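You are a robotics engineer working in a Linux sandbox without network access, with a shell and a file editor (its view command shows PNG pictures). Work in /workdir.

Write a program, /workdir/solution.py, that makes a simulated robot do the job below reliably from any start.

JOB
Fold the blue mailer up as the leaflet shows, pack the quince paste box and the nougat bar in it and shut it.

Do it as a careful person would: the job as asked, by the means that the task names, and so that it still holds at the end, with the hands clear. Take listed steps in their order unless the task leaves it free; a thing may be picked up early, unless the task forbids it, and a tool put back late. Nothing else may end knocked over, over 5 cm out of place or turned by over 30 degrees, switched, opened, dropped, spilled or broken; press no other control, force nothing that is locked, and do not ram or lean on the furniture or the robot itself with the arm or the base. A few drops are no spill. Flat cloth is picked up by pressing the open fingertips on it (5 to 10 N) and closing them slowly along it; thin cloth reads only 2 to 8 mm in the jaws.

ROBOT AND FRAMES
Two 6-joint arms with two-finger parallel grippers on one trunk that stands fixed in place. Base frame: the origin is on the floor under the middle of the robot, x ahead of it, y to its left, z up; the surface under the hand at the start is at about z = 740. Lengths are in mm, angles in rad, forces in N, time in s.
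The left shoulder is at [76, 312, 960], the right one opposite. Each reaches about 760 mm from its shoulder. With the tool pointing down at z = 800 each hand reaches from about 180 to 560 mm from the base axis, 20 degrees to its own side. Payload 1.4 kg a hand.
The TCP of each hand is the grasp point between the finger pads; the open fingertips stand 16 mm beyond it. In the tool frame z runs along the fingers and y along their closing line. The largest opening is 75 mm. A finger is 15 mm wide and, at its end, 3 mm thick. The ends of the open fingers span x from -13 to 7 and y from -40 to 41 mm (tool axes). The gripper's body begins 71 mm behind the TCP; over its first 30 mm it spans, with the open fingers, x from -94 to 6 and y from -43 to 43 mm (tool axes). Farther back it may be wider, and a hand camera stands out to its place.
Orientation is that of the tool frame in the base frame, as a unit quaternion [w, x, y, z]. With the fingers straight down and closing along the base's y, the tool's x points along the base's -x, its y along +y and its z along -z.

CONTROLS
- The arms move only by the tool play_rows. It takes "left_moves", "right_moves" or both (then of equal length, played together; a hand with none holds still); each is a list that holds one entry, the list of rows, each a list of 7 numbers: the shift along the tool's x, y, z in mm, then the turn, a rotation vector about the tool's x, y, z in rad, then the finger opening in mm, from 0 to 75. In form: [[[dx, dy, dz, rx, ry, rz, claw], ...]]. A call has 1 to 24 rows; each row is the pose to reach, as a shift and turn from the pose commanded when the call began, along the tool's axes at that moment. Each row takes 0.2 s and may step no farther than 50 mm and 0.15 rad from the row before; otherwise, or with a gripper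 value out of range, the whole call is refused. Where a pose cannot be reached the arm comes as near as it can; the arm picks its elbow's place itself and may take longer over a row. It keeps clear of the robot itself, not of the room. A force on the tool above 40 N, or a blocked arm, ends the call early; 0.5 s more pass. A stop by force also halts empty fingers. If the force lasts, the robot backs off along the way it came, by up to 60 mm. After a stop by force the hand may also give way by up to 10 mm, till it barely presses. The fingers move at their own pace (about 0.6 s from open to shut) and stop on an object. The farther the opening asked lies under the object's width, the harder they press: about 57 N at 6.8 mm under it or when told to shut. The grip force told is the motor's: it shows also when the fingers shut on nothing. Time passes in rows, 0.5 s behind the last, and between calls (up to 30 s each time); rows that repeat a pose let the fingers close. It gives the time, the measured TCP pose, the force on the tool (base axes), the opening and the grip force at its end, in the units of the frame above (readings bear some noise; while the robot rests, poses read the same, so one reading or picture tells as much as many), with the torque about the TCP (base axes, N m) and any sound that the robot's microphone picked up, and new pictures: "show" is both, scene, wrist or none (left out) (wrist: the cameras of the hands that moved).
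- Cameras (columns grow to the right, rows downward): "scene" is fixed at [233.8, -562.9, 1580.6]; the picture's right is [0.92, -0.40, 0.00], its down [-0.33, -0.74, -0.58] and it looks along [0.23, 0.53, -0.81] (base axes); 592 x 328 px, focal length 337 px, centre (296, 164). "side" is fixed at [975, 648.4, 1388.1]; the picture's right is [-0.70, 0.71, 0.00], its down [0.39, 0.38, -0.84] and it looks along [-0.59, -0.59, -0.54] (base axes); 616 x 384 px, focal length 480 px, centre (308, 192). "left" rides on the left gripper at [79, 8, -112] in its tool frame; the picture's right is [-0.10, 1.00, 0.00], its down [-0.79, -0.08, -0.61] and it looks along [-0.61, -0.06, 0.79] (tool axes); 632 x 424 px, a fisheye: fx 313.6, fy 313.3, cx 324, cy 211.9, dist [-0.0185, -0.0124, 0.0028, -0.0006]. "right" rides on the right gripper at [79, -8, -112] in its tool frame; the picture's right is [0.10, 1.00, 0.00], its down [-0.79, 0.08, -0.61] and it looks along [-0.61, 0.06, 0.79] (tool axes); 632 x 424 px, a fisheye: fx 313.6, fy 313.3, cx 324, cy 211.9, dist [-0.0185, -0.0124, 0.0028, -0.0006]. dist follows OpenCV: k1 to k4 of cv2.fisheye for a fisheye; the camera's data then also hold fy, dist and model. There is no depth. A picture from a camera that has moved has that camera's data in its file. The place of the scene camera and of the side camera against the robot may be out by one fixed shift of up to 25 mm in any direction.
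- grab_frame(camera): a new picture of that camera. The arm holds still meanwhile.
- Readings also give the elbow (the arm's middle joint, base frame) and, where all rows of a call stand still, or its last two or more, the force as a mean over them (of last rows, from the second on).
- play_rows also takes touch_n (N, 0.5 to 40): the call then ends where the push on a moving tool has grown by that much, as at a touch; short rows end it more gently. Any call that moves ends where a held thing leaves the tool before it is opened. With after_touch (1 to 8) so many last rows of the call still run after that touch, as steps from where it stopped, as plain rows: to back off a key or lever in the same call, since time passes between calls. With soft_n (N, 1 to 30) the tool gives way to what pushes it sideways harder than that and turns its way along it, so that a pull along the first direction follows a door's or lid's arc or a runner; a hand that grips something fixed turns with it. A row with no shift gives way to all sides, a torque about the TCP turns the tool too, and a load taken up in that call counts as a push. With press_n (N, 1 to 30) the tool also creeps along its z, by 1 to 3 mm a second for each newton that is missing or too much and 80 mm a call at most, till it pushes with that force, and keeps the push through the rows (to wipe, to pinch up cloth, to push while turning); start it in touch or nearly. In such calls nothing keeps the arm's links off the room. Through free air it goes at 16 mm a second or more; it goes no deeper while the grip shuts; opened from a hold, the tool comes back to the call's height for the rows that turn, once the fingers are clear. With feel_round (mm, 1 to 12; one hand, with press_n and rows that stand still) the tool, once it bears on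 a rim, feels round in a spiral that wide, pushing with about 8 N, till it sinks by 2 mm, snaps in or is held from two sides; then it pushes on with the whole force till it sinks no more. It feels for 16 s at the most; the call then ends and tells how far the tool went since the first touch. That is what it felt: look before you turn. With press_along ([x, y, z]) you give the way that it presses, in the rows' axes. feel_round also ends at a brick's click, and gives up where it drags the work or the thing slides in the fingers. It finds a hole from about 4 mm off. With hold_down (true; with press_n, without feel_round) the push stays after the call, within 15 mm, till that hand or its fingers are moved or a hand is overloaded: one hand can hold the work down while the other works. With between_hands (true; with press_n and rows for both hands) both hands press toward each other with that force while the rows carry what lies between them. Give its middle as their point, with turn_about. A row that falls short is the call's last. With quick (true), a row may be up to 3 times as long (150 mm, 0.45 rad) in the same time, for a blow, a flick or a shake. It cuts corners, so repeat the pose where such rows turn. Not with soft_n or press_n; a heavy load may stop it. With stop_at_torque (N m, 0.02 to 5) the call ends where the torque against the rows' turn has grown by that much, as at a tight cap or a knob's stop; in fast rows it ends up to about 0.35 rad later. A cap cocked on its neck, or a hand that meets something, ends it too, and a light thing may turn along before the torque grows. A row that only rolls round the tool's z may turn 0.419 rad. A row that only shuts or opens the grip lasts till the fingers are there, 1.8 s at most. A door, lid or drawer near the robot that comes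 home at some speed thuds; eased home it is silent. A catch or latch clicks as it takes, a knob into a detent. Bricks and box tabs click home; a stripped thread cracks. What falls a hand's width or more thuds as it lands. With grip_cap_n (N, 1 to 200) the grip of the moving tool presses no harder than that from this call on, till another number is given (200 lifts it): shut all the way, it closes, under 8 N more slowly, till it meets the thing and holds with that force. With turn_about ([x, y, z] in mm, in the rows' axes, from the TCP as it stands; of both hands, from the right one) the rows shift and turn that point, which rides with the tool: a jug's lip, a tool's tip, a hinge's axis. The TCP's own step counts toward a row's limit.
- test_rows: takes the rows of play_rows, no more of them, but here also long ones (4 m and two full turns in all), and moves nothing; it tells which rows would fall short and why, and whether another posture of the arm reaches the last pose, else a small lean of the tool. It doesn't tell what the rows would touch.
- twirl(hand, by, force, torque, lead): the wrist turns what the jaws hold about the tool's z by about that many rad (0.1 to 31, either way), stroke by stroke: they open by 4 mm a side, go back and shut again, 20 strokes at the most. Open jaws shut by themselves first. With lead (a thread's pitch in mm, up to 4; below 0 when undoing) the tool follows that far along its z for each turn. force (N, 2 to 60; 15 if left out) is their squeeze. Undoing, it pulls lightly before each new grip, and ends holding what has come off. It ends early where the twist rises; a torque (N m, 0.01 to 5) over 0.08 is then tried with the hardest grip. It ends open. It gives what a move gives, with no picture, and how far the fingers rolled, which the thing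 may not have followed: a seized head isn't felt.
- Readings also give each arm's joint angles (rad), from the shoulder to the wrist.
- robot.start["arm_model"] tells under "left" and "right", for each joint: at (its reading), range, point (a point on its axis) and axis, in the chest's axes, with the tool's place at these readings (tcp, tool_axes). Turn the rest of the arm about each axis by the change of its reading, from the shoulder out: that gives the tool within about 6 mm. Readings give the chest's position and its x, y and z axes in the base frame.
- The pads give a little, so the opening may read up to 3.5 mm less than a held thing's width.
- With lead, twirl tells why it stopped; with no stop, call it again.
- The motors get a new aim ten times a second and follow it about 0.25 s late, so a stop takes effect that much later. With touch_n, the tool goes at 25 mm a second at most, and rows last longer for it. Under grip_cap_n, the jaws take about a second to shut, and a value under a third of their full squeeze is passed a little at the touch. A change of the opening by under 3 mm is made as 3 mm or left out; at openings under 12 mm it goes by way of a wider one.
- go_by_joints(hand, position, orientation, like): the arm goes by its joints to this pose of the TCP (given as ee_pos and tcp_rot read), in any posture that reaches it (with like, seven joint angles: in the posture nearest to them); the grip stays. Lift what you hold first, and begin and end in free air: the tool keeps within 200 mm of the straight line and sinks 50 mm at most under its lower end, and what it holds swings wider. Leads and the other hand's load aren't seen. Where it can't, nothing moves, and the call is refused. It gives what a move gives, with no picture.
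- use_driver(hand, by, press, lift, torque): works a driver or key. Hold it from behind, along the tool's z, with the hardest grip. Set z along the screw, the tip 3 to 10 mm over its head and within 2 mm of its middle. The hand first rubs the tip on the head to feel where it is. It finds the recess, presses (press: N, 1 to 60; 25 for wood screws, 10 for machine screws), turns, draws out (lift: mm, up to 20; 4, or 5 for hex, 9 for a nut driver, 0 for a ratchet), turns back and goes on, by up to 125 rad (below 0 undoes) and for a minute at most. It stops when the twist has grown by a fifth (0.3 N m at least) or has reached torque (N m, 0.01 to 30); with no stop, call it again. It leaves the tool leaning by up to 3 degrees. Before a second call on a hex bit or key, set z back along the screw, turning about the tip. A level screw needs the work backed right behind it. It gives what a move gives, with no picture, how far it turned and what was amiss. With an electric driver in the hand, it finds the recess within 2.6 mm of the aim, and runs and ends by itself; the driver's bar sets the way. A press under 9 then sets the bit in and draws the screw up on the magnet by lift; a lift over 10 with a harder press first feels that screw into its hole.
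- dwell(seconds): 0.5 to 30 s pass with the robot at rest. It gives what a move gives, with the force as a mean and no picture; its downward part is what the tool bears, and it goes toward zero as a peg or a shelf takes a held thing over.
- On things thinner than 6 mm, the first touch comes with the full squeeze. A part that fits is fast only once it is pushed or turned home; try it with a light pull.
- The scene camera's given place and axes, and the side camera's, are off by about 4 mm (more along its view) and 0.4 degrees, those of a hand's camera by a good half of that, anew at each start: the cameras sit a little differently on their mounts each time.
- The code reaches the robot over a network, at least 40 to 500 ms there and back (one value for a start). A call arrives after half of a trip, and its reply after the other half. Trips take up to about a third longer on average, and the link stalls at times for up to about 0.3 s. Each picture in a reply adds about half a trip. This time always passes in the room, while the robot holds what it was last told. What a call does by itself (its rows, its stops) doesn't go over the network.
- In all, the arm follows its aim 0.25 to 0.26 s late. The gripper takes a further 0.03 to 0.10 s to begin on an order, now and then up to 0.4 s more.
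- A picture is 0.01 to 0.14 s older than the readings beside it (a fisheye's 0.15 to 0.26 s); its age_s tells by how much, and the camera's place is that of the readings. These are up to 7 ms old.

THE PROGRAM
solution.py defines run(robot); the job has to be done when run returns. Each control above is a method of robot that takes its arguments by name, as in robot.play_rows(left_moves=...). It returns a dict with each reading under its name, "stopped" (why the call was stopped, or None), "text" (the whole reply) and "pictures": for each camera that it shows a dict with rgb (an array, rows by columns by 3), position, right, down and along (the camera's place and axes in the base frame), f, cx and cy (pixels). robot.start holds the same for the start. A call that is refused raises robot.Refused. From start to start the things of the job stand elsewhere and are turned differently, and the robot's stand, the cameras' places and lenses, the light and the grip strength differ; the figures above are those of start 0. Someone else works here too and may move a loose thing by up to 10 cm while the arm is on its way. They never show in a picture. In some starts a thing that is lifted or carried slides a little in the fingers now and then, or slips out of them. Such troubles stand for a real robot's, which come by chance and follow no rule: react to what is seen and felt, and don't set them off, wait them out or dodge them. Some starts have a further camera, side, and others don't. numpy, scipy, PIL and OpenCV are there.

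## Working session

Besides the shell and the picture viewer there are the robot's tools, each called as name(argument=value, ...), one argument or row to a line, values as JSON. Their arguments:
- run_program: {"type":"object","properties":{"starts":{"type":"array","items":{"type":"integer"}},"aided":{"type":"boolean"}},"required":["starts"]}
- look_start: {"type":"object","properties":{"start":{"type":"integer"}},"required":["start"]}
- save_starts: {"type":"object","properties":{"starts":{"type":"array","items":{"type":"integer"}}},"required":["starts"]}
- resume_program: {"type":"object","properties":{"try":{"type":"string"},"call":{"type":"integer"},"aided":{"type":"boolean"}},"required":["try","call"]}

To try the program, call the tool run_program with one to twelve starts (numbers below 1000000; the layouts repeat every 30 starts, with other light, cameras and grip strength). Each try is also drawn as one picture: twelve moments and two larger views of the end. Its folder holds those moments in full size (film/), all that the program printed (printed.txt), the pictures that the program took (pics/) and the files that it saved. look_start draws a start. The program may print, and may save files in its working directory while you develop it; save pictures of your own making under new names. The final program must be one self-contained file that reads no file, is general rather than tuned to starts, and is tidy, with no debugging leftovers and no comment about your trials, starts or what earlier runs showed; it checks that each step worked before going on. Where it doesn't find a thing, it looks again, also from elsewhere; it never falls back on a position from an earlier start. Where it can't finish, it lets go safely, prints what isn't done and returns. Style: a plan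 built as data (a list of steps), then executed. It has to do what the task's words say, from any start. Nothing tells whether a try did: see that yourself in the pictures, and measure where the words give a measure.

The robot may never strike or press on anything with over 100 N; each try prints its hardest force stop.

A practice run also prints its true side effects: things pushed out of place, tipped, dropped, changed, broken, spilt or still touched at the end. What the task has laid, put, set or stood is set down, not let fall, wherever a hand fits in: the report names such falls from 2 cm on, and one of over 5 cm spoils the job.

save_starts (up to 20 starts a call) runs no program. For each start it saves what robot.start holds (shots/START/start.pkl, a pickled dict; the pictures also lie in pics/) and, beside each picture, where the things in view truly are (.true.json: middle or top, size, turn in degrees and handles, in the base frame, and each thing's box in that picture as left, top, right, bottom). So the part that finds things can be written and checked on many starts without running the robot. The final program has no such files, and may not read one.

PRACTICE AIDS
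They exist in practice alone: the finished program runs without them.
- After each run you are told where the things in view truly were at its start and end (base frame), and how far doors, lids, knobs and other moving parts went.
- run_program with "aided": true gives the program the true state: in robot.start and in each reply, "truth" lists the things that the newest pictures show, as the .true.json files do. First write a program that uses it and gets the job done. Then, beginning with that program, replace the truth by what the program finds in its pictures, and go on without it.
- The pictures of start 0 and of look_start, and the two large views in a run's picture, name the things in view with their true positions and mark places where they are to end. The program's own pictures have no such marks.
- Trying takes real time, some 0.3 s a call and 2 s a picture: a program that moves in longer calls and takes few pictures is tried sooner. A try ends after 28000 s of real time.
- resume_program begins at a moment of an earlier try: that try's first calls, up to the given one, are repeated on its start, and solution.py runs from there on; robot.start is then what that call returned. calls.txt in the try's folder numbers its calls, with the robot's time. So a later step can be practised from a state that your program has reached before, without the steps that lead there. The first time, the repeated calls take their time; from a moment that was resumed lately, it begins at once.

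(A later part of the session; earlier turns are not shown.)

```bash
cd /workdir && cat src/b_vision.py src/d_job.py
```

```text
# ---------------------------------------------------------------- seeing

def ramp(value, zero, one):
    return np.clip((value - zero) / (one - zero), 0, 1)


def camera_pose(picture):
    axes = np.array([picture['right'], picture['down'], picture['along']]).T
    return pose(Rotation.from_matrix(axes).as_matrix(), picture['position'])


class View:
    """A picture with its lens, the pose T of its camera, and maps of what is card and what is background."""

    def __init__(self, picture, T):
        self.T = T
        self.f = np.array([picture['f'], picture.get('fy', picture['f'])], float)
        self.c = np.array([picture['cx'], picture['cy']], float) - 0.5
        self.dist = picture['dist'] if picture.get('model') == 'fisheye' else None
        self.rgb = np.asarray(picture['rgb'], np.float32)
        tint = self.rgb[..., 2] - self.rgb[..., 0]
        blue = ramp(tint / (self.rgb.sum(-1) + 30), 0.08, 0.2)
        self.layers = np.dstack([tint, blue, (1 - blue) * ramp(self.rgb[..., 0] - tint, 80, 120)])

    def radius(self, angle):
        if self.dist is None:
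            return np.tan(np.minimum(angle, 1.5))
        angle = np.minimum(angle, 1.6)
        return angle * np.polyval([*self.dist[::-1], 1], angle ** 2)

    def project(self, points, T=None):
        p = apply(inv(self.T if T is None else T), points)
        r = np.maximum(np.linalg.norm(p[..., :2], axis=-1, keepdims=True), 1e-9)
        return p[..., :2] / r * self.radius(np.arctan2(r, p[..., 2:])) * self.f + self.c

    def rays(self, pixels):
        d = (pixels - self.c) / self.f
        r = np.maximum(np.linalg.norm(d, axis=-1, keepdims=True), 1e-9)
        angles = np.linspace(0, 1.5, 400)
        angle = np.interp(r, self.radius(angles), angles)
        return np.concatenate([d / r * np.sin(angle), np.cos(angle)], -1) @ self.T[:3, :3].T


def sample(image, pixels):
    if not pixels.size:
        return np.zeros(pixels.shape[:-1] + image.shape[2:], np.float32)
    return cv2.remap(image, pixels.astype(np.float32), None, cv2.INTER_LINEAR)


def grid(xs, ys, z):
    return np.stack(np.broadcast_arrays(xs[:, None], ys[None, :], z), -1)


class Blank:
    """The flat blank as a map of panel numbers, and points along the panels' rims and on their faces."""
    HALF = 320

    def __init__(self):
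        self.map = np.full((4 * self.HALF, 4 * self.HALF), -1, np.int32)
        rim = []
        for number, (*_, outline) in enumerate(PANELS.values()):
            corners = np.array(outline, float)
            cv2.fillPoly(self.map, [np.round(2 * (corners + self.HALF)).astype(np.int32)], number)
            for a, b in zip(corners, np.roll(corners, -1, 0)):
                length = np.linalg.norm(b - a)
                way, count = (b - a) / length, int(length // 6)
                rim += [(number, *(a + (b - a) * (i + 0.5) / count), CARD / 2, way[1], -way[0], 0) for i in range(count)]
        rim = np.array(rim)
        self.panel, self.point, self.normal = rim[:, 0].astype(int), rim[:, 1:4], rim[:, 4:]
        self.cut = self.panel_at(self.point + self.normal) < 0
        faces = grid(np.arange(-225.0, 230, 15), np.arange(-115.0, 295, 15), CARD).reshape(-1, 3)
        self.faces = faces[self.panel_at(faces) >= 0]

    def panel_at(self, points):
        cell = np.clip(np.round(2 * (points[..., :2] + self.HALF)), 0, len(self.map) - 1).astype(int)
        return self.map[cell[..., 1], cell[..., 0]]

    def depth(self, frames, eye, rays, level=CARD / 2):
        """How far each ray from the eye goes before it meets card, at a level within its thickness."""
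        starts = np.einsum('pji,pj->pi', frames[:, :3, :3], eye - frames[:, :3, 3])[:, None]
        ways = rays @ frames[:, :3, :3]
        lengths = (level - starts[..., 2]) / (ways[..., 2] + 1e-12)
        met = self.panel_at(starts + ways * lengths[..., None]) == np.arange(len(frames))[:, None]
        return np.where(met & (lengths > 0), lengths, np.inf).min(0)


BLANK = Blank()


def placed(frames, panels, points):
    return np.einsum('nij,nj->ni', frames[panels, :3, :3], points) + frames[panels, :3, 3]


@dataclass
class Edges:
    """Rim points found in a view: their panels, places on the flat blank, pixels and normals in the picture."""
    panel: np.ndarray
    point: np.ndarray
    pixel: np.ndarray
    normal: np.ndarray
    offset: np.ndarray
    missing: np.ndarray

    def errors(self, view, frames, T):
        return ((view.project(placed(frames, self.panel, self.point), T) - self.pixel) * self.normal).sum(1)


def expected_edges(view, frames):
    """The rim points that a view should show: as outline against the background, or as brown strip against card."""
    eye, axes = view.T[:3, 3], frames[BLANK.panel, :3, :3]
    middle = placed(frames, BLANK.panel, BLANK.point)
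    outward, face = np.einsum('nij,nj->ni', axes, BLANK.normal), axes[:, :, 2]
    pixel = view.project(middle)
    normal = (view.project(middle + np.cross(face, outward)) - pixel)[:, ::-1] * [1, -1]
    normal *= np.sign((normal * (view.project(middle + outward) - pixel)).sum(1, keepdims=True))
    normal /= np.linalg.norm(normal, axis=1, keepdims=True) + 1e-9
    rise = ((view.project(middle + face * CARD / 2) - pixel) * normal).sum(1)
    brown = BLANK.cut & (((eye - middle) * outward).sum(1) > 0)
    point = BLANK.point + np.outer(np.sign(rise) * ~brown, [0, 0, CARD / 2])
    pixel = pixel + normal * (abs(rise) * ~brown)[:, None]
    flank = np.minimum(abs(rise) * brown, 5) + 2
    inside, outside = (np.isfinite(BLANK.depth(frames, eye, view.rays(pixel + way * normal * (flank + 1)[:, None])))
                       for way in (-1, 1))
    sight = placed(frames, BLANK.panel, point) + 0.4 * outward - eye
    distance = np.linalg.norm(sight, axis=1)
    shown = np.minimum(*(BLANK.depth(frames, eye, sight / distance[:, None], z) for z in (0, CARD))) > distance - 2
    shown &= inside & (~outside | (flank > 2.6)) & ((pixel > 4) & (pixel < np.array(view.rgb.shape[1::-1]) - 5)).all(1)
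    return BLANK.panel[shown], point[shown], pixel[shown], normal[shown], flank[shown], outside[shown]


def find_edges(view, frames, reach):
    """Look for each expected rim point within so many pixels across its edge."""
    panel, point, pixel, normal, flank, strip = expected_edges(view, frames)
    offsets = np.arange(-reach, reach + 0.1, 0.5 if reach < 8 else 1)

    def across(shifts):
        return sample(view.layers, pixel[:, None] + shifts[..., None] * normal[:, None])

    inner, middle, outer = (across(offsets + way * flank[:, None]) for way in (-1, 0, 1))
    sides = np.minimum(inner[..., 0], outer[..., 0])
    strength = inner[..., 1] * np.where(strip[:, None], outer[..., 1] * (sides - middle[..., 0]) / (abs(sides) + 15),
                                        outer[..., 2] * (inner[..., 0] - outer[..., 0]) / (abs(inner[..., 0]) + 15))
    best = np.argmax(np.minimum(strength, 1) * (1 - 0.4 * abs(offsets) / reach), 1)
    found = strength[np.arange(len(best)), best] > 0.45
    window = np.outer(2 * flank, np.linspace(-1, 1, 17))
    tint = across(offsets[best, None] + window)[..., 0]
    high, low = tint[:, :9].max(1, keepdims=True), tint.min(1, keepdims=True) - 1e-3
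    dip = ramp(tint, 0.75 * high + 0.25 * low, 0.25 * high + 0.75 * low)
    offset = offsets[best] + np.where(strip, (dip * window).sum(1) / (dip.sum(1) + 1e-6), (8.5 - dip.sum(1)) * flank / 4)
    plain = np.minimum(np.minimum(inner, outer), middle)[:, len(offsets) // 2, 1:].max(1) > 0.5
    return Edges(panel[found], point[found], (pixel + offset[:, None] * normal)[found], normal[found], offset[found],
                 panel[plain & ~found])


def agreement(views, mailer, reach):
    """A score for how well the views bear out a state of the mailer."""
    frames = mailer.frames()
    found = [find_edges(view, frames, reach) for view in views]
    return sum((1 / (1 + (e.offset / reach) ** 2)).sum() - 0.7 * len(e.missing) for e in found)


def solve(errors, x, spreads, noise, outlier):
    """One robust Gauss-Newton step from x, for unknowns with normal priors. Gives them and their covariance."""
    start = errors(x)
    slopes = np.array([errors(x + step) - start for step in np.diag(spreads) * 1e-3]).T * 1e3
    x = x / spreads
    start = start - slopes @ x
    for width in outlier * np.array([4, 2, 1, 1, 1]):
        weighted = slopes.T / (1 + ((start + slopes @ x) / width) ** 2) / noise ** 2
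        covariance = np.linalg.inv(weighted @ slopes + np.eye(len(x)))
        x = -covariance @ weighted @ start
    return x * spreads, covariance * np.outer(spreads, spreads)


def fit_camera(view, mailer, reaches):
    """Move a view's camera till the mailer's edges fit. Gives the covariance of its twist and the edges."""
    frames, given, x = mailer.frames(), view.T, np.zeros(6)
    for reach in reaches:
        edges = find_edges(view, frames, reach)
        x, covariance = solve(lambda x: edges.errors(view, frames, given @ untwist(x)), x,
                              np.repeat([20, 0.07], 3), max(1.2, reach / 3), max(0.6, reach / 6))
        view.T = given @ untwist(x)
    return covariance, edges


def fit_mailer(views, mailer, creases, reaches):
    """Adjust the mailer's place and the named creases till its edges fit."""
    count = 3 + len(creases)
    spreads = np.r_[20, 20, 10, np.full(len(creases), 5), np.full(3 * len(views), 0.002)]

    def changed(x):
        folds = {name: mailer.folds[name] + change for name, change in zip(creases, x[3:])}
        return Mailer(on_table(*(spot(mailer.M) + x[:3])), {**mailer.folds, **folds})

    def errors(x):
        frames = changed(x).frames()
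        return np.concatenate([e.errors(view, frames, view.T @ pose(turn(wobble)))
                               for view, e, wobble in zip(views, found, x[count:].reshape(-1, 3))])

    best = np.zeros(len(spreads))
    for reach in reaches:
        found = [find_edges(view, changed(best).frames(), reach) for view in views]
        best = solve(errors, best, spreads, max(1.6, reach / 2), max(0.8, reach / 4))[0]
    return changed(best)


def scan_crease(views, mailer, name, low, high):
    """Try the angles of one crease, and keep the one that fits best."""
    now = mailer.folds[name]
    angles = [now, *np.arange(low, high + 1, 2.5 if name in ('back', 'lid') else 5)]
    best = max(angles, key=lambda a: agreement(views, mailer.folded({name: a}), 3) - 0.02 * abs(a - now))
    return mailer.folded({name: best})


def search_mailer(views, folds, near, span, swing):
    """The place, within span and swing of a spot, where most of the mailer falls on blue."""
    cell, rim = 5, 62
    points = placed(Mailer(np.eye(4), folds).frames(), BLANK.panel_at(BLANK.faces), BLANK.faces)
    levels = np.round((points[:, 2] - CARD) / 10).astype(int)
    size = 2 * int(span / cell) + 1
    steps = cell * np.arange(-(size // 2) - rim, size // 2 + rim + 1.0)
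    maps = {level: sum(sample(0.3 * view.layers[..., 1] - view.layers[..., 2],
                              view.project(grid(near[0] + steps, near[1] + steps, TABLE + CARD + 10.0 * level)))
                       for view in views) for level in set(levels)}
    places = []
    for yaw in near[2] + np.arange(-swing, swing + 1, 2):
        cells = np.round((points @ rz(yaw).T)[:, :2] / cell).astype(int) + rim
        score = sum(maps[level][i:i + size, j:j + size] for (i, j), level in zip(cells, levels))
        i, j = np.unravel_index(score.argmax(), score.shape)
        places.append((score[i, j], near[0] + steps[i + rim], near[1] + steps[j + rim], yaw))
    return Mailer(on_table(*max(places)[1:]), dict(folds))


def colours(view):
    """Maps of what in a view has the table's colour, is orange, or is pale."""
    red, green, blue = np.moveaxis(cv2.GaussianBlur(view.rgb, (0, 0), 0.8) + 10, -1, 0)
    warmth, paleness, lit = np.log(red / green), np.log(blue / green), ramp(red, 75, 95)
    yellow = (lit > 0.5) & (warmth > -0.05) & (warmth < 0.33) & (paleness < -0.45)
    usual = np.median([warmth[yellow], paleness[yellow]], axis=1) if yellow.any() else (0.15, -0.8)
    orange = lit * ramp(warmth - usual[0], 0.14, 0.28)
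    pale = lit * (1 - orange) * ramp(paleness / usual[1], 0.7, 0.5)
    return np.dstack([lit - orange - pale, orange, pale])


def search_item(view, item, near, span, cell, floor=TABLE):
    """The best match for an item within span of a spot: its score (1 at best) and its pose."""
    length, width, height = item.size
    steps = np.arange(-span - 90.0, span + 91, cell)
    cells = grid(near[0] + steps, near[1] + steps, floor + height)
    table, orange, pale, blue = np.moveaxis(sample(np.dstack([colours(view), view.layers[..., 1]]), view.project(cells)), -1, 0)
    eye = view.T[:3, 3] - (near[0], near[1], floor)
    side_face = eye * height / eye[2] * (span < 200)
    offsets = cell * np.arange(-(90 // cell), 90 // cell + 1)
    matches = []
    for yaw in np.arange(0, 180, cell * 1.5):
        beyond = [(abs((grid(offsets, offsets, 0) - share * side_face) @ rz(yaw))[..., :2] - (length / 2, width / 2)).max(2)
                  for share in (0, 0.5, 1)]
        core, beyond = ramp(beyond[0], -6, -10), np.min(beyond, 0)
        within = ramp(beyond, cell / 2, -cell / 2)
        score = sum(cv2.filter2D(layer, -1, part / part.sum()) / 3 for part, layer in (
            (core, pale - table - blue),
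            (within - core, (orange if item.orange else pale - orange) - table - blue),
            (ramp(beyond, 16, 12) - within, table + blue - orange - pale)))
        score = np.where(np.outer(abs(steps) <= span, abs(steps) <= span), score, -1)
        i, j = np.unravel_index(score.argmax(), score.shape)
        matches.append((score[i, j], *cells[i, j, :2], yaw))
    return max(matches)[0], on_table(*max(matches)[1:])


# ---------------------------------------------------------------- what the robot knows

@dataclass(frozen=True)
class Item:
    name: str
    size: tuple
    orange: bool


QUINCE = Item('quince paste box', (100, 55, 19), True)
NOUGAT = Item('nougat bar', (120, 40, 17), False)
AHEAD = on_table(0, 0, -90)
HOME = {hand: Side(hand, AHEAD).upright((260, 350, 260), 155, 32) for hand in HANDS}
LOOKOUTS = (((300, 300, 230), 90, 0), ((230, 390, 300), 90, 25))
FARTHER_LOOKOUTS = (((430, 330, 250), 60, 15), ((120, 330, 220), 120, 0))
ARM_SPREADS = np.r_[np.radians([2] * 6), [8] * 3, np.radians([1] * 3), [2] * 3, np.radians([0.25] * 3)]
ARM_SCATTER = np.diag(np.r_[[0.4] * 3, np.radians([0.08] * 3)] ** 2)


class Job:
    """The robot with its picture of the mailer and the items."""

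    def __init__(self, robot):
        self.rig = Rig(robot)
        self.arms = self.rig.arms
        self.mailer = None
        self.items = {}
        self.sightings, self.sighted_at = [], []
        self.holds = dict.fromkeys(HANDS)

    def side(self, hand):
        return Side(hand, self.mailer.M)

    def go_home(self, *hands):
        for hand in hands:
            self.arms[hand].bias = np.zeros(6)
        away = [hand for hand in hands if max(gap(self.arms[hand].goal, HOME[hand])) > 1]
        if away:
            self.rig.move_all({hand: self.arms[hand].route(HOME[hand]) + [Way(opening=0)] for hand in away}, FULL_GRIP)
        for hand in away:
            self.rig.resync(hand)

    def fits(self, views, mailer):
        found = [find_edges(view, mailer.frames(), 3) for view in views]
        seen, missing = sum(len(e.panel) for e in found), sum(len(e.missing) for e in found)
        return seen >= 50 and missing <= 0.3 * seen

    def sight_blank(self, hand):
        """Add what a hand's camera sees of the flat blank to the arms' calibration."""
        view = self.rig.view(hand)
        apparent = search_mailer([view], self.mailer.folds, spot(self.mailer.M), 70, 10)
        tries = []
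        for view.T in (view.T, self.mailer.M @ inv(apparent.M) @ view.T):
            covariance, edges = fit_camera(view, self.mailer, (25, 18, 12, 8, 5, 3, 2))
            tries.append((len(edges.panel) - len(edges.missing), view.T, covariance))
        _, view.T, covariance = max(tries, key=lambda result: result[0])
        if not self.fits([view], self.mailer):
            return False
        whitening = np.linalg.inv(np.linalg.cholesky(covariance + ARM_SCATTER))
        self.sightings.append((hand, self.arms[hand].q, len(self.sighted_at) - 1, inv(self.mailer.M) @ view.T, whitening))
        return self.fit_arms()[-1] < 8

    def fit_arms(self):
        """Fit the arms' errors and the blank's places to all sightings. Gives each sighting's misfit."""
        def errors(x):
            places = [on_table(*place) for place in self.sighted_at + x[36:].reshape(-1, 3)]
            error = dict(zip(HANDS, x[:36].reshape(2, -1)))
            return np.concatenate([whitening @ twist(inv(places[place] @ seen) @ self.arms[hand].camera(q, error[hand]))
                                   for hand, q, place, seen, whitening in self.sightings])

        spreads = np.r_[ARM_SPREADS, ARM_SPREADS, [50, 50, 20] * len(self.sighted_at)]
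        x = np.zeros(len(spreads))
        for outlier in (100, 10, 3):
            x = solve(errors, x, spreads, 1, outlier)[0]
        misfits = np.linalg.norm(errors(x).reshape(-1, 6), axis=1)
        for arm, error in zip(self.arms.values(), x[:36].reshape(2, -1)):
            arm.goal, arm.error = true_pose(arm.hand, arm.joints_for(arm.goal), error), error
        self.sighted_at = list(self.sighted_at + x[36:].reshape(-1, 3))
        self.mailer = Mailer(on_table(*self.sighted_at[-1]), self.mailer.folds)
        return misfits

    def look(self, unsure=None, cameras=HANDS):
        """Bring the mailer's place and folds up to date. Unsure creases come with the range of angles to try."""
        views = [self.rig.view(camera) for camera in cameras]
        unsure = unsure or {}
        creases = [name for name in PANELS if name in unsure or (self.mailer.folds[name] and not self.locked(name))]

        def refined(mailer):
            for reaches in ((14, 10, 7, 5), (5, 4, 3, 2)):
                for name, (low, high) in unsure.items():
                    mailer = scan_crease(views, mailer, name, low, high)
                mailer = fit_mailer(views, mailer, creases, reaches)
            return mailer

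        states = [refined(self.mailer)]
        for span, swing in ((30, 12), (150, 60)):
            for folds in (self.mailer.folds, states[0].folds):
                states.append(refined(search_mailer(views, folds, spot(self.mailer.M), span, swing)))
            best = max(states, key=lambda mailer: agreement(views, mailer, 2) + 5 * (mailer is states[0]))
            if self.fits(views, best):
                moved = gap(self.mailer.M, best.M)
                self.mailer = best
                return moved[0] + 2 * moved[1]
        raise Trouble('the mailer is not seen as it should be')

    def locked(self, crease):
        return False

    def survey(self, lookouts=LOOKOUTS):
        """Pictures of the table from each hand's home and lookouts."""
        self.go_home(*HANDS)
        views = [self.rig.view(hand) for hand in HANDS]
        for hand in HANDS:
            for lookout in lookouts:
                self.rig.travel(hand, Side(hand, AHEAD).upright(*lookout))
                views.append(self.rig.view(hand))
            self.go_home(hand)
        return views

    def spot_item(self, item, views, near=(480, 0), span=650):
        rough = [(view, search_item(view, item, near, span, 5)[1]) for view in views]
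        score, P = max((search_item(view, item, spot(P), 16, 2) for view, P in rough), key=lambda match: match[0])
        if score > 0.5:
            self.items[item] = P
        return score > 0.5

    def find_item(self, item, views):
        if not (self.spot_item(item, views) or self.spot_item(item, self.survey(FARTHER_LOOKOUTS))
                or self.spot_item(item, [self.rig.view('scene')])):
            raise Trouble(f'the {item.name} is not found')
```

```bash
cd /workdir && cat src/e_prepare.py src/f_walls.py src/z_plan.py
```

```text
# ---------------------------------------------------------------- getting ready

def viewpoints(hand, M, count, seed):
    """Tool poses, as unlike as may be, from which a hand's camera sees the flat blank."""
    random, centre, poses = np.random.default_rng(seed), apply(M, (0, 50, 0)), []
    for _ in range(4000):
        x, y, z, *turns = random.uniform((-50, 280, 60, -180, 0, -180), (250, 540, 200, 180, 55, 180))
        T = Side(hand, AHEAD).slanted((x, y, z), *turns)
        sight = apply(inv(T), centre) - (79, 0, -112)
        distance = np.linalg.norm(sight)
        if distance < 450 and sight @ (-0.36, 0, 0.93) > cos(20) * distance and room(hand, T) > 12:
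            poses.append(T)
    if len(poses) < count:
        raise Trouble('the blank is out of sight')
    joints = np.array([ik(hand, T)[0] for T in [HOME[hand]] + poses]) * (1.5, 1.5, 1.5, 1, 1, 0.6)
    chosen = [0]
    for _ in range(count):
        chosen.append(np.linalg.norm(joints[:, None] - joints[chosen], axis=2).min(1).argmax())
    return [poses[i - 1] for i in sorted(chosen[1:], key=lambda i: joints[i, 5])]


def calibrate(job, count):
    """Find the flat blank, and measure the arms' errors on it."""
    job.go_home(*HANDS)
    views = [job.rig.view(camera) for camera in ('scene', *HANDS)]
    job.mailer = search_mailer(views, dict.fromkeys(PANELS, 0.0), (430, 0, 0), 350, 180)
    sightings, places = len(job.sightings), len(job.sighted_at)
    job.sighted_at.append(spot(job.mailer.M))
    for hand in HANDS:
        good = int(job.sight_blank(hand))
        for T in viewpoints(hand, job.mailer.M, count, sightings):
            job.rig.travel(hand, T)
            good += job.sight_blank(hand)
        job.go_home(hand)
        if good < 0.7 * (count + 1):
            del job.sightings[sightings:], job.sighted_at[places:]
            raise Trouble('the pictures of the blank do not agree')


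def find_items(job):
    views = job.survey()
    for item in (QUINCE, NOUGAT):
        job.find_item(item, views)


def grasps(hand, P):
    """The ways to take an item that lies at P, as (merit, heading, pitch), the best first."""
    return sorted(((min(room(hand, Side(hand, P).upright((0, 0, 4), heading, pitch)), 14) - 0.1 * abs(pitch), heading, pitch)
                   for heading in (0, 180) for pitch in range(-25, 41, 5)), reverse=True)


def nearer_hand(P):
    return 'left' if P[1, 3] > 0 else 'right'


def draw_nearer(job, item):
    """Hook a fingertip behind an item that lies too far off, and pull it closer."""
    P = job.items[item]
    hand = nearer_hand(P)
    x, y, _ = P[:3, 3] - foot(hand)
    side = Side(hand, on_table(*P[:2, 3], np.degrees(np.arctan2(-x, y))))
    skew = spot(P)[2] - spot(side.M)[2]
    behind = 35 + min(item.size[0] / (abs(sin(skew)) + 1e-6), item.size[1] / (abs(cos(skew)) + 1e-6)) / 2
    hook = max((side.slanted((0, behind, 8), -90, tilt, roll) for tilt in range(25, 56, 5) for roll in (-80, -40, 0, 40, 80)),
               key=lambda T: min(room(hand, T), room(hand, raised(T, 45)), 10) - T[2, 2])
    end = pose(None, side.vector(0, -120, 0)) @ hook
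    job.rig.travel(hand, raised(end, 80), raised(hook, 45), opening=0)
    job.rig.move(hand, Way(hook, pace=8), end, Way(raised(end, 80), pace=20))
    job.go_home(hand)


def pick(job, item, hand, grasp):
    """Take an item off the table in the grasp that grasp(its pose) gives. Gives the tool's pose in the item's frame."""
    rig, arm = job.rig, job.arms[hand]
    for height in (100, 50, 50, 50):
        before = job.items[item]
        rig.travel(hand, drawn_back(grasp(before), height), opening=OPEN)
        if not job.spot_item(item, [rig.view(hand)], spot(before), 130):
            raise Trouble(f'the {item.name} is no longer where it was')
        if height < 100 and max(gap(grasp(before), grasp(job.items[item]))) < 6:
            break
    T = grasp(job.items[item])
    rig.move(hand, raised(T, 28), Way())
    rig.settle(hand)
    rig.move(hand, Way(T, pace=6), Way())
    rig.move(hand, Way(opening=0, rows=8), squeeze=8)
    if abs(arm.opening - item.size[1]) > 6:
        raise Trouble(f'the fingers missed the {item.name}')
    rig.move(hand, Way(raised(T, 12), pace=5))
    return inv(job.items[item]) @ T


def still_held(job, item, hand):
    if abs(job.arms[hand].opening - item.size[1]) > 6:
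        raise Trouble(f'the {item.name} slipped out of the fingers')


def set_aside(job, item):
    """Move an item out of the mailer's way, to where its hand easily takes it again."""
    hand = nearer_hand(job.items[item])
    for _ in range(3):
        if grasps(hand, job.items[item])[0][0] > 1:
            break
        draw_nearer(job, item)
        job.find_item(item, job.survey())
    held = pick(job, item, hand, lambda P: Side(hand, P).upright((0, 0, 4), *grasps(hand, P)[0][1:]))
    taken = np.vstack([apply(job.mailer.M, BLANK.faces)] + [
        apply(P, 60 * BALL) for other, P in job.items.items() if other != item])

    def merit(P):
        return (min(np.linalg.norm(taken - P[:3, 3], axis=1).min(), 110) / 3 + min(room(hand, P @ held), 20)
                - np.linalg.norm(P[:2, 3] - (390, -SIGN[hand] * 440)) / 20 - gap(P, job.items[item])[1] / 100)

    place = max((on_table(x, -SIGN[hand] * y, yaw) for x in (350, 390, 450, 510) for y in (440, 500)
                 for yaw in range(0, 360, 30)), key=merit)
    T = place @ held
    job.rig.travel(hand, raised(job.arms[hand].goal, 15), raised(T, 27))
    still_held(job, item, hand)
    job.rig.move(hand, Way(raised(T, -1), pace=5), Way(rows=2), Way(opening=OPEN, rows=5), Way(raised(T, 70), pace=15))
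    if not job.spot_item(item, [job.rig.view(hand)], spot(place), 30):
        raise Trouble(f'the {item.name} is not where it was put')
    job.go_home(hand)


def lay_out(job, station):
    """Turn and slide the flat blank to its station under two fingertips."""
    rig, target = job.rig, on_table(*station)
    middle = pose(None, (0, 60, 0))
    for _ in range(10):
        job.look()
        now, end = spot(job.mailer.M @ middle), spot(target @ middle)
        swing = wrapped(end[2] - now[2])
        if abs(swing) < 3 and np.linalg.norm(end[:2] - now[:2]) < 12:
            return
        if abs(swing) > 65:
            end[0] = station[0]
        swing = np.clip(1.15 * swing, -75, 75)
        stages = [on_table(*(now[:2] + (end - now)[:2] * min(2 * share, 1)), now[2] + swing * share) @ inv(middle)
                  for share in np.linspace(0, 1, 13)]
        across = job.mailer.M[:3, :3].T @ rz(-swing / 2) @ (0, -88, 0)
        hover, stroke = {}, {}
        for hand in HANDS:
            side = Side(hand, AHEAD)
            points = np.array([apply(M, (0, 40, CARD) + SIGN[hand] * across) for M in stages])
            poses = [side.upright(side.tip_of(pose(None, p), (0, 0, 0)), 165, 32, 0, TIP_CORNER) for p in points]
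            pulls = [3.6 * way / np.linalg.norm(way) for way in np.diff(points, axis=0)]
            hover[hand] = job.arms[hand].route(raised(poses[0], 25))
            stroke[hand] = [Way(poses[0], pace=5), Way(push=down(8))]
            stroke[hand] += [Way(T, push=down(8) + pull, pace=100, rows=3) for T, pull in zip(poses[1:], pulls)]
        rig.move_all(hover)
        if job.look() < 20:
            rig.move_all(stroke)
            rig.move_all({hand: [Way(arm.T, push=FREE), Way(raised(arm.T, 40), pace=10)] for hand, arm in job.arms.items()})
            job.mailer.M = stages[-2]
        job.go_home(*HANDS)
    raise Trouble('the blank does not come to its station')


# ---------------------------------------------------------------- holding the mailer

def on_front(side, angle, x, pitch, reach=35):
    """Fingers either side of the front wall, with their tips at that reach from its crease."""
    return side.upright((x, -59 - reach * cos(angle), CARD / 2 + reach * sin(angle)), 180, pitch, angle - 90)


def on_side_wall(side, y, z, pitch=28):
    """Fingers either side of the double wall on the hand's own side."""
    return side.upright((94.8, y, z), 90, pitch, 0, (4, 0, 15.5))


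def check_pinch(job, hand, what, thickness=CARD):
    if not thickness - 2 < job.arms[hand].opening < thickness + 4:
        raise Trouble(f'the fingers do not have {what}')


def let_go(job, hand):
    """Ease a hand off whatever it touches, draw it back along its fingers, and take it home."""
    arm = job.arms[hand]
    if max(gap(arm.goal, HOME[hand])) > 1:
        job.rig.press(hand, FREE)
        opening = min(arm.opening + 24, OPEN) if arm.opening > arm.grip + 1 else None
        job.rig.move(hand, Way(opening=opening, rows=3), Way(drawn_back(arm.goal, 65), pace=12))
        job.rig.travel(hand, pose(None, Side(hand, AHEAD).vector(70, 0, 30)) @ arm.goal)
        job.go_home(hand)
    job.holds[hand] = None


def hold_front(job, hand, x=60, pitch=33):
    if job.holds[hand] == ('front', x, pitch):
        return
    for each in HANDS:
        let_go(job, each)
    job.look()
    for _ in range(3):
        job.rig.travel(hand, on_front(job.side(hand), 89, x + 30, pitch, 90), opening=34)
        if job.look() < 12:
            break
    T = on_front(job.side(hand), 89, x, pitch)
    job.rig.move(hand, drawn_back(T, 45), Way(T, pace=9), Way(), squeeze=FULL_GRIP)
    job.rig.settle(hand)
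    job.rig.move(hand, Way(opening=0, rows=5), Way(push=down(3)))
    check_pinch(job, hand, 'the front wall')
    job.holds[hand] = ('front', x, pitch)


def hold_side_wall(job, hand):
    if job.holds[hand] == 'side':
        return
    let_go(job, hand)
    job.look()
    side = job.side(hand)
    job.rig.travel(hand, side.upright((200, -40, 130), 110, 30), on_side_wall(side, -33, 95), opening=40)
    job.rig.move(hand, Way(on_side_wall(side, -8, 25), pace=12), Way(), Way(opening=0, rows=5), squeeze=FULL_GRIP)
    check_pinch(job, hand, 'the side wall', 10)
    job.holds[hand] = 'side'


def carry(job, hand, station):
    """Slide the held mailer to a station."""
    target = on_table(*station)
    if max(gap(job.mailer.M, target)) > 6:
        grip = inv(job.mailer.M) @ job.arms[hand].goal
        count = int(max(np.divide(gap(job.mailer.M, target), (12, 4)))) + 2
        job.rig.move(hand, *(Way(between(job.mailer.M, target, share) @ grip, push=down(3))
                             for share in np.linspace(0, 1, count)), Way())
        job.mailer.M = target
        job.look()


def tilt(job, hand, angle):
    """Tip the held mailer toward the hand, so that its far side comes off the table. Gives the way back down."""
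    level, pivot = job.arms[hand].goal, job.mailer.M @ pose(None, (105 * SIGN[hand], 0, 0))
    tipped = pivot @ pose(ry(SIGN[hand] * angle)) @ inv(pivot) @ level
    job.rig.move(hand, Way(push=FREE), Way(tipped, pace=2), Way())
    return Way(level, pace=2)


# ---------------------------------------------------------------- front and back wall

def pry_front(job, station):
    """Start the front wall: one fingertip bears on the base, the other grips the wall's edge and rolls it up."""
    hand, rig, x = 'right', job.rig, -45
    lay_out(job, station)

    def astride(z):
        return job.side(hand).upright((x, -88.3, z), 180, 28, -1.8, TIP_CORNER)

    for _ in range(3):
        rig.travel(hand, drawn_back(astride(0), 45), opening=OPEN)
        if job.look() < 12:
            break
    rig.move(hand, astride(20), Way(astride(7), pace=3), Way(rows=2), squeeze=FULL_GRIP)
    rig.settle(hand)
    rig.move(hand, Way(astride(1.5), pace=2), Way(push=down(20), rows=4), Way())
    rig.move(hand, Way(opening=0, rows=7), squeeze=14)
    side, heel = job.side(hand), (7, -job.arms[hand].opening / 2, 15.5)
    pivot = side.tip_of(job.arms[hand].T, heel)
    for part in np.split(np.arange(3, 61, 3), 4):
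        rig.move(hand, *(side.upright(pivot, 180, 28, lean, heel) for lean in part))
    rig.wait(4)
    rig.move(hand, Way(opening=OPEN, rows=3))
    let_go(job, hand)
    job.look({'front': (0, 50)})
    if job.mailer.folds['front'] < 14:
        raise Trouble('the front wall has not come up')


def fold_front(job):
    """Pinch the front wall and bend it so far over that it springs back to upright."""
    hand, rig, x, pitch = 'right', job.rig, -45, 15
    angle = job.mailer.folds['front']
    start = max(angle, 55)

    def around(opening):
        edge = np.array([x, -59 - 62 * cos(angle), 62 * sin(angle)])
        tip = edge + min(24, (edge[2] - 6) / sin(start)) * np.array([0, cos(start), -sin(start)])
        return job.side(hand).upright(tip, 180, pitch, start - 90, (1, opening / 2 - 4, 15.5))

    rig.travel(hand, drawn_back(around(36), 60), opening=36)
    job.look()
    side = job.side(hand)
    rig.move(hand, drawn_back(around(36), 35), Way(around(36), pace=6), Way(), squeeze=FULL_GRIP)
    rig.move(hand, Way(on_front(side, start, x, pitch, 39), opening=0, rows=4), Way(rows=3), Way(push=down(4)))
    check_pinch(job, hand, 'the front wall')
    for part in np.split(np.linspace(start, 152, 24), 4):
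        rig.move(hand, *(on_front(side, a, x, pitch, 39) for a in part))
    rig.wait(15)
    rig.move(hand, *(on_front(side, a, x, pitch, 39) for a in np.linspace(152, 96, 13)))
    rig.move(hand, Way(opening=36, push=FREE, rows=3))
    let_go(job, hand)
    job.mailer.folds['front'] = 88
    job.look({'front': (20, 110), 'left front ear': (-40, 10), 'right front ear': (-40, 10)})
    if job.mailer.folds['front'] < 84:
        raise Trouble('the front wall does not stand upright')


def on_wing(M, back, x=100, opening=CARD):
    """The right hand's pose on the lid's wing as it takes the back wall to an angle; the wing bends to suit the wrist."""
    folds = {'back': back, 'lid': np.interp(back, (0, 12, 100, 135), (0, 6, 6, 0)),
             'right wing': np.interp(back, (4, 12, 25, 45, 70, 100, 125, 148), (35, 28, 20, 15, 8, -3, -18, -35))}
    wing = Side('right', M @ panel_poses(folds)['right wing'])
    return wing.upright((x, 192, 0), 90, -np.interp(back, (0, 10, 30, 70), (-5, 0, 8, 20)), 90, (1, -opening / 2, 15.5))


def fold_back(job, station):
    """Raise the back wall by the lid's wing, and bend it so far over that it springs back to upright."""
    rig = job.rig
    hold_front(job, 'left', 40, 15)
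    carry(job, 'left', station)
    M, right, left = job.mailer.M, job.side('right'), job.side('left')

    def beside(x, z):
        return right.upright((x, 192, z), 90, 3, 56, (1, -22, 15.5))

    def pin(z):
        return left.upright((30, -5, z), 90, 32, 0, TIP_CORNER)

    lower = tilt(job, 'left', 6)
    rig.travel('right', beside(200, 70), opening=44)
    rig.move('right', beside(160, 14), Way(beside(108, 12), pace=7), Way())
    rig.move('right', Way(on_wing(M, 7, 98), opening=14, rows=3), Way(on_wing(M, 7), opening=0, rows=7), squeeze=14)
    check_pinch(job, 'right', 'the wing')
    rig.move('left', lower, Way(opening=30, rows=3), Way(drawn_back(lower.T, 60), pace=12))
    rig.travel('left', pin(90), opening=0)
    rig.move('left', pin(20), Way(pin(3), pace=3), Way(push=down(5), rows=2), Way())
    rig.press('left', down(16))
    rig.press('left', down(24))
    for part in np.split(np.linspace(10, 92, 21), 3):
        rig.move('right', *(Way(on_wing(M, a), push=right.vector(0, -sin(a), cos(a)) * 2) for a in part))
    rig.move('right', Way(push=right.vector(0, -2, -7), rows=3), squeeze=25)
    check_pinch(job, 'right', 'the wing')
    let_go(job, 'left')
    for part in np.split(np.linspace(96, 150, 16), 4):
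        rig.move('right', *(Way(on_wing(M @ pose(None, (0, -20 * ramp(a, 92, 115), 0)), a),
                                push=right.vector(0, -2 * ramp(a, 120, 100), -7)) for a in part))
    rig.wait(15)
    M = M @ pose(None, (0, -20, 0))
    rig.move('right', *(Way(on_wing(M, a), push=down(3)) for a in np.linspace(146, 96, 11)))
    rig.move('right', Way(opening=44, push=FREE, rows=3), on_wing(M, 88))
    let_go(job, 'right')
    job.mailer = Mailer(M, {**job.mailer.folds, 'back': 86})
    job.look({'back': (0, 110), 'left back ear': (-40, 10), 'right back ear': (-40, 10), 'right wing': (-30, 20)})
    if job.mailer.folds['back'] < 84:
        raise Trouble('the back wall does not stand upright')


# ---------------------------------------------------------------- the plan

FRONT_STATION = (375, -45, -130)
BACK_STATION = (372, 70, -122)

PLAN = [
    ('find the blank and measure the arms', calibrate, (6,)),
    ('find the items', find_items, ()),
    ('set the quince paste box aside', set_aside, (QUINCE,)),
    ('set the nougat bar aside', set_aside, (NOUGAT,)),
    ('lay the blank out', lay_out, (FRONT_STATION,)),
    ('measure the arms at the station', calibrate, (9,)),
    ('start the front wall', pry_front, (FRONT_STATION,)),
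    ('fold the front wall up', fold_front, ()),
    ('fold the back wall up', fold_back, (BACK_STATION,)),
]


def carry_out(job, step):
    """Do one step of the plan, with fresh starts after trouble. Tells whether it is done."""
    name, action, arguments = step
    for _ in range(1):
        try:
            action(job, *arguments)
            return True
        except Trouble as trouble:
            print(f'{name}: {trouble}')
    return False


def run(robot):
    job = Job(robot)
    for number, step in enumerate(PLAN):
        if not carry_out(job, step):
            print('Not done: ' + '; '.join(name for name, *_ in PLAN[number:]))
            return
```

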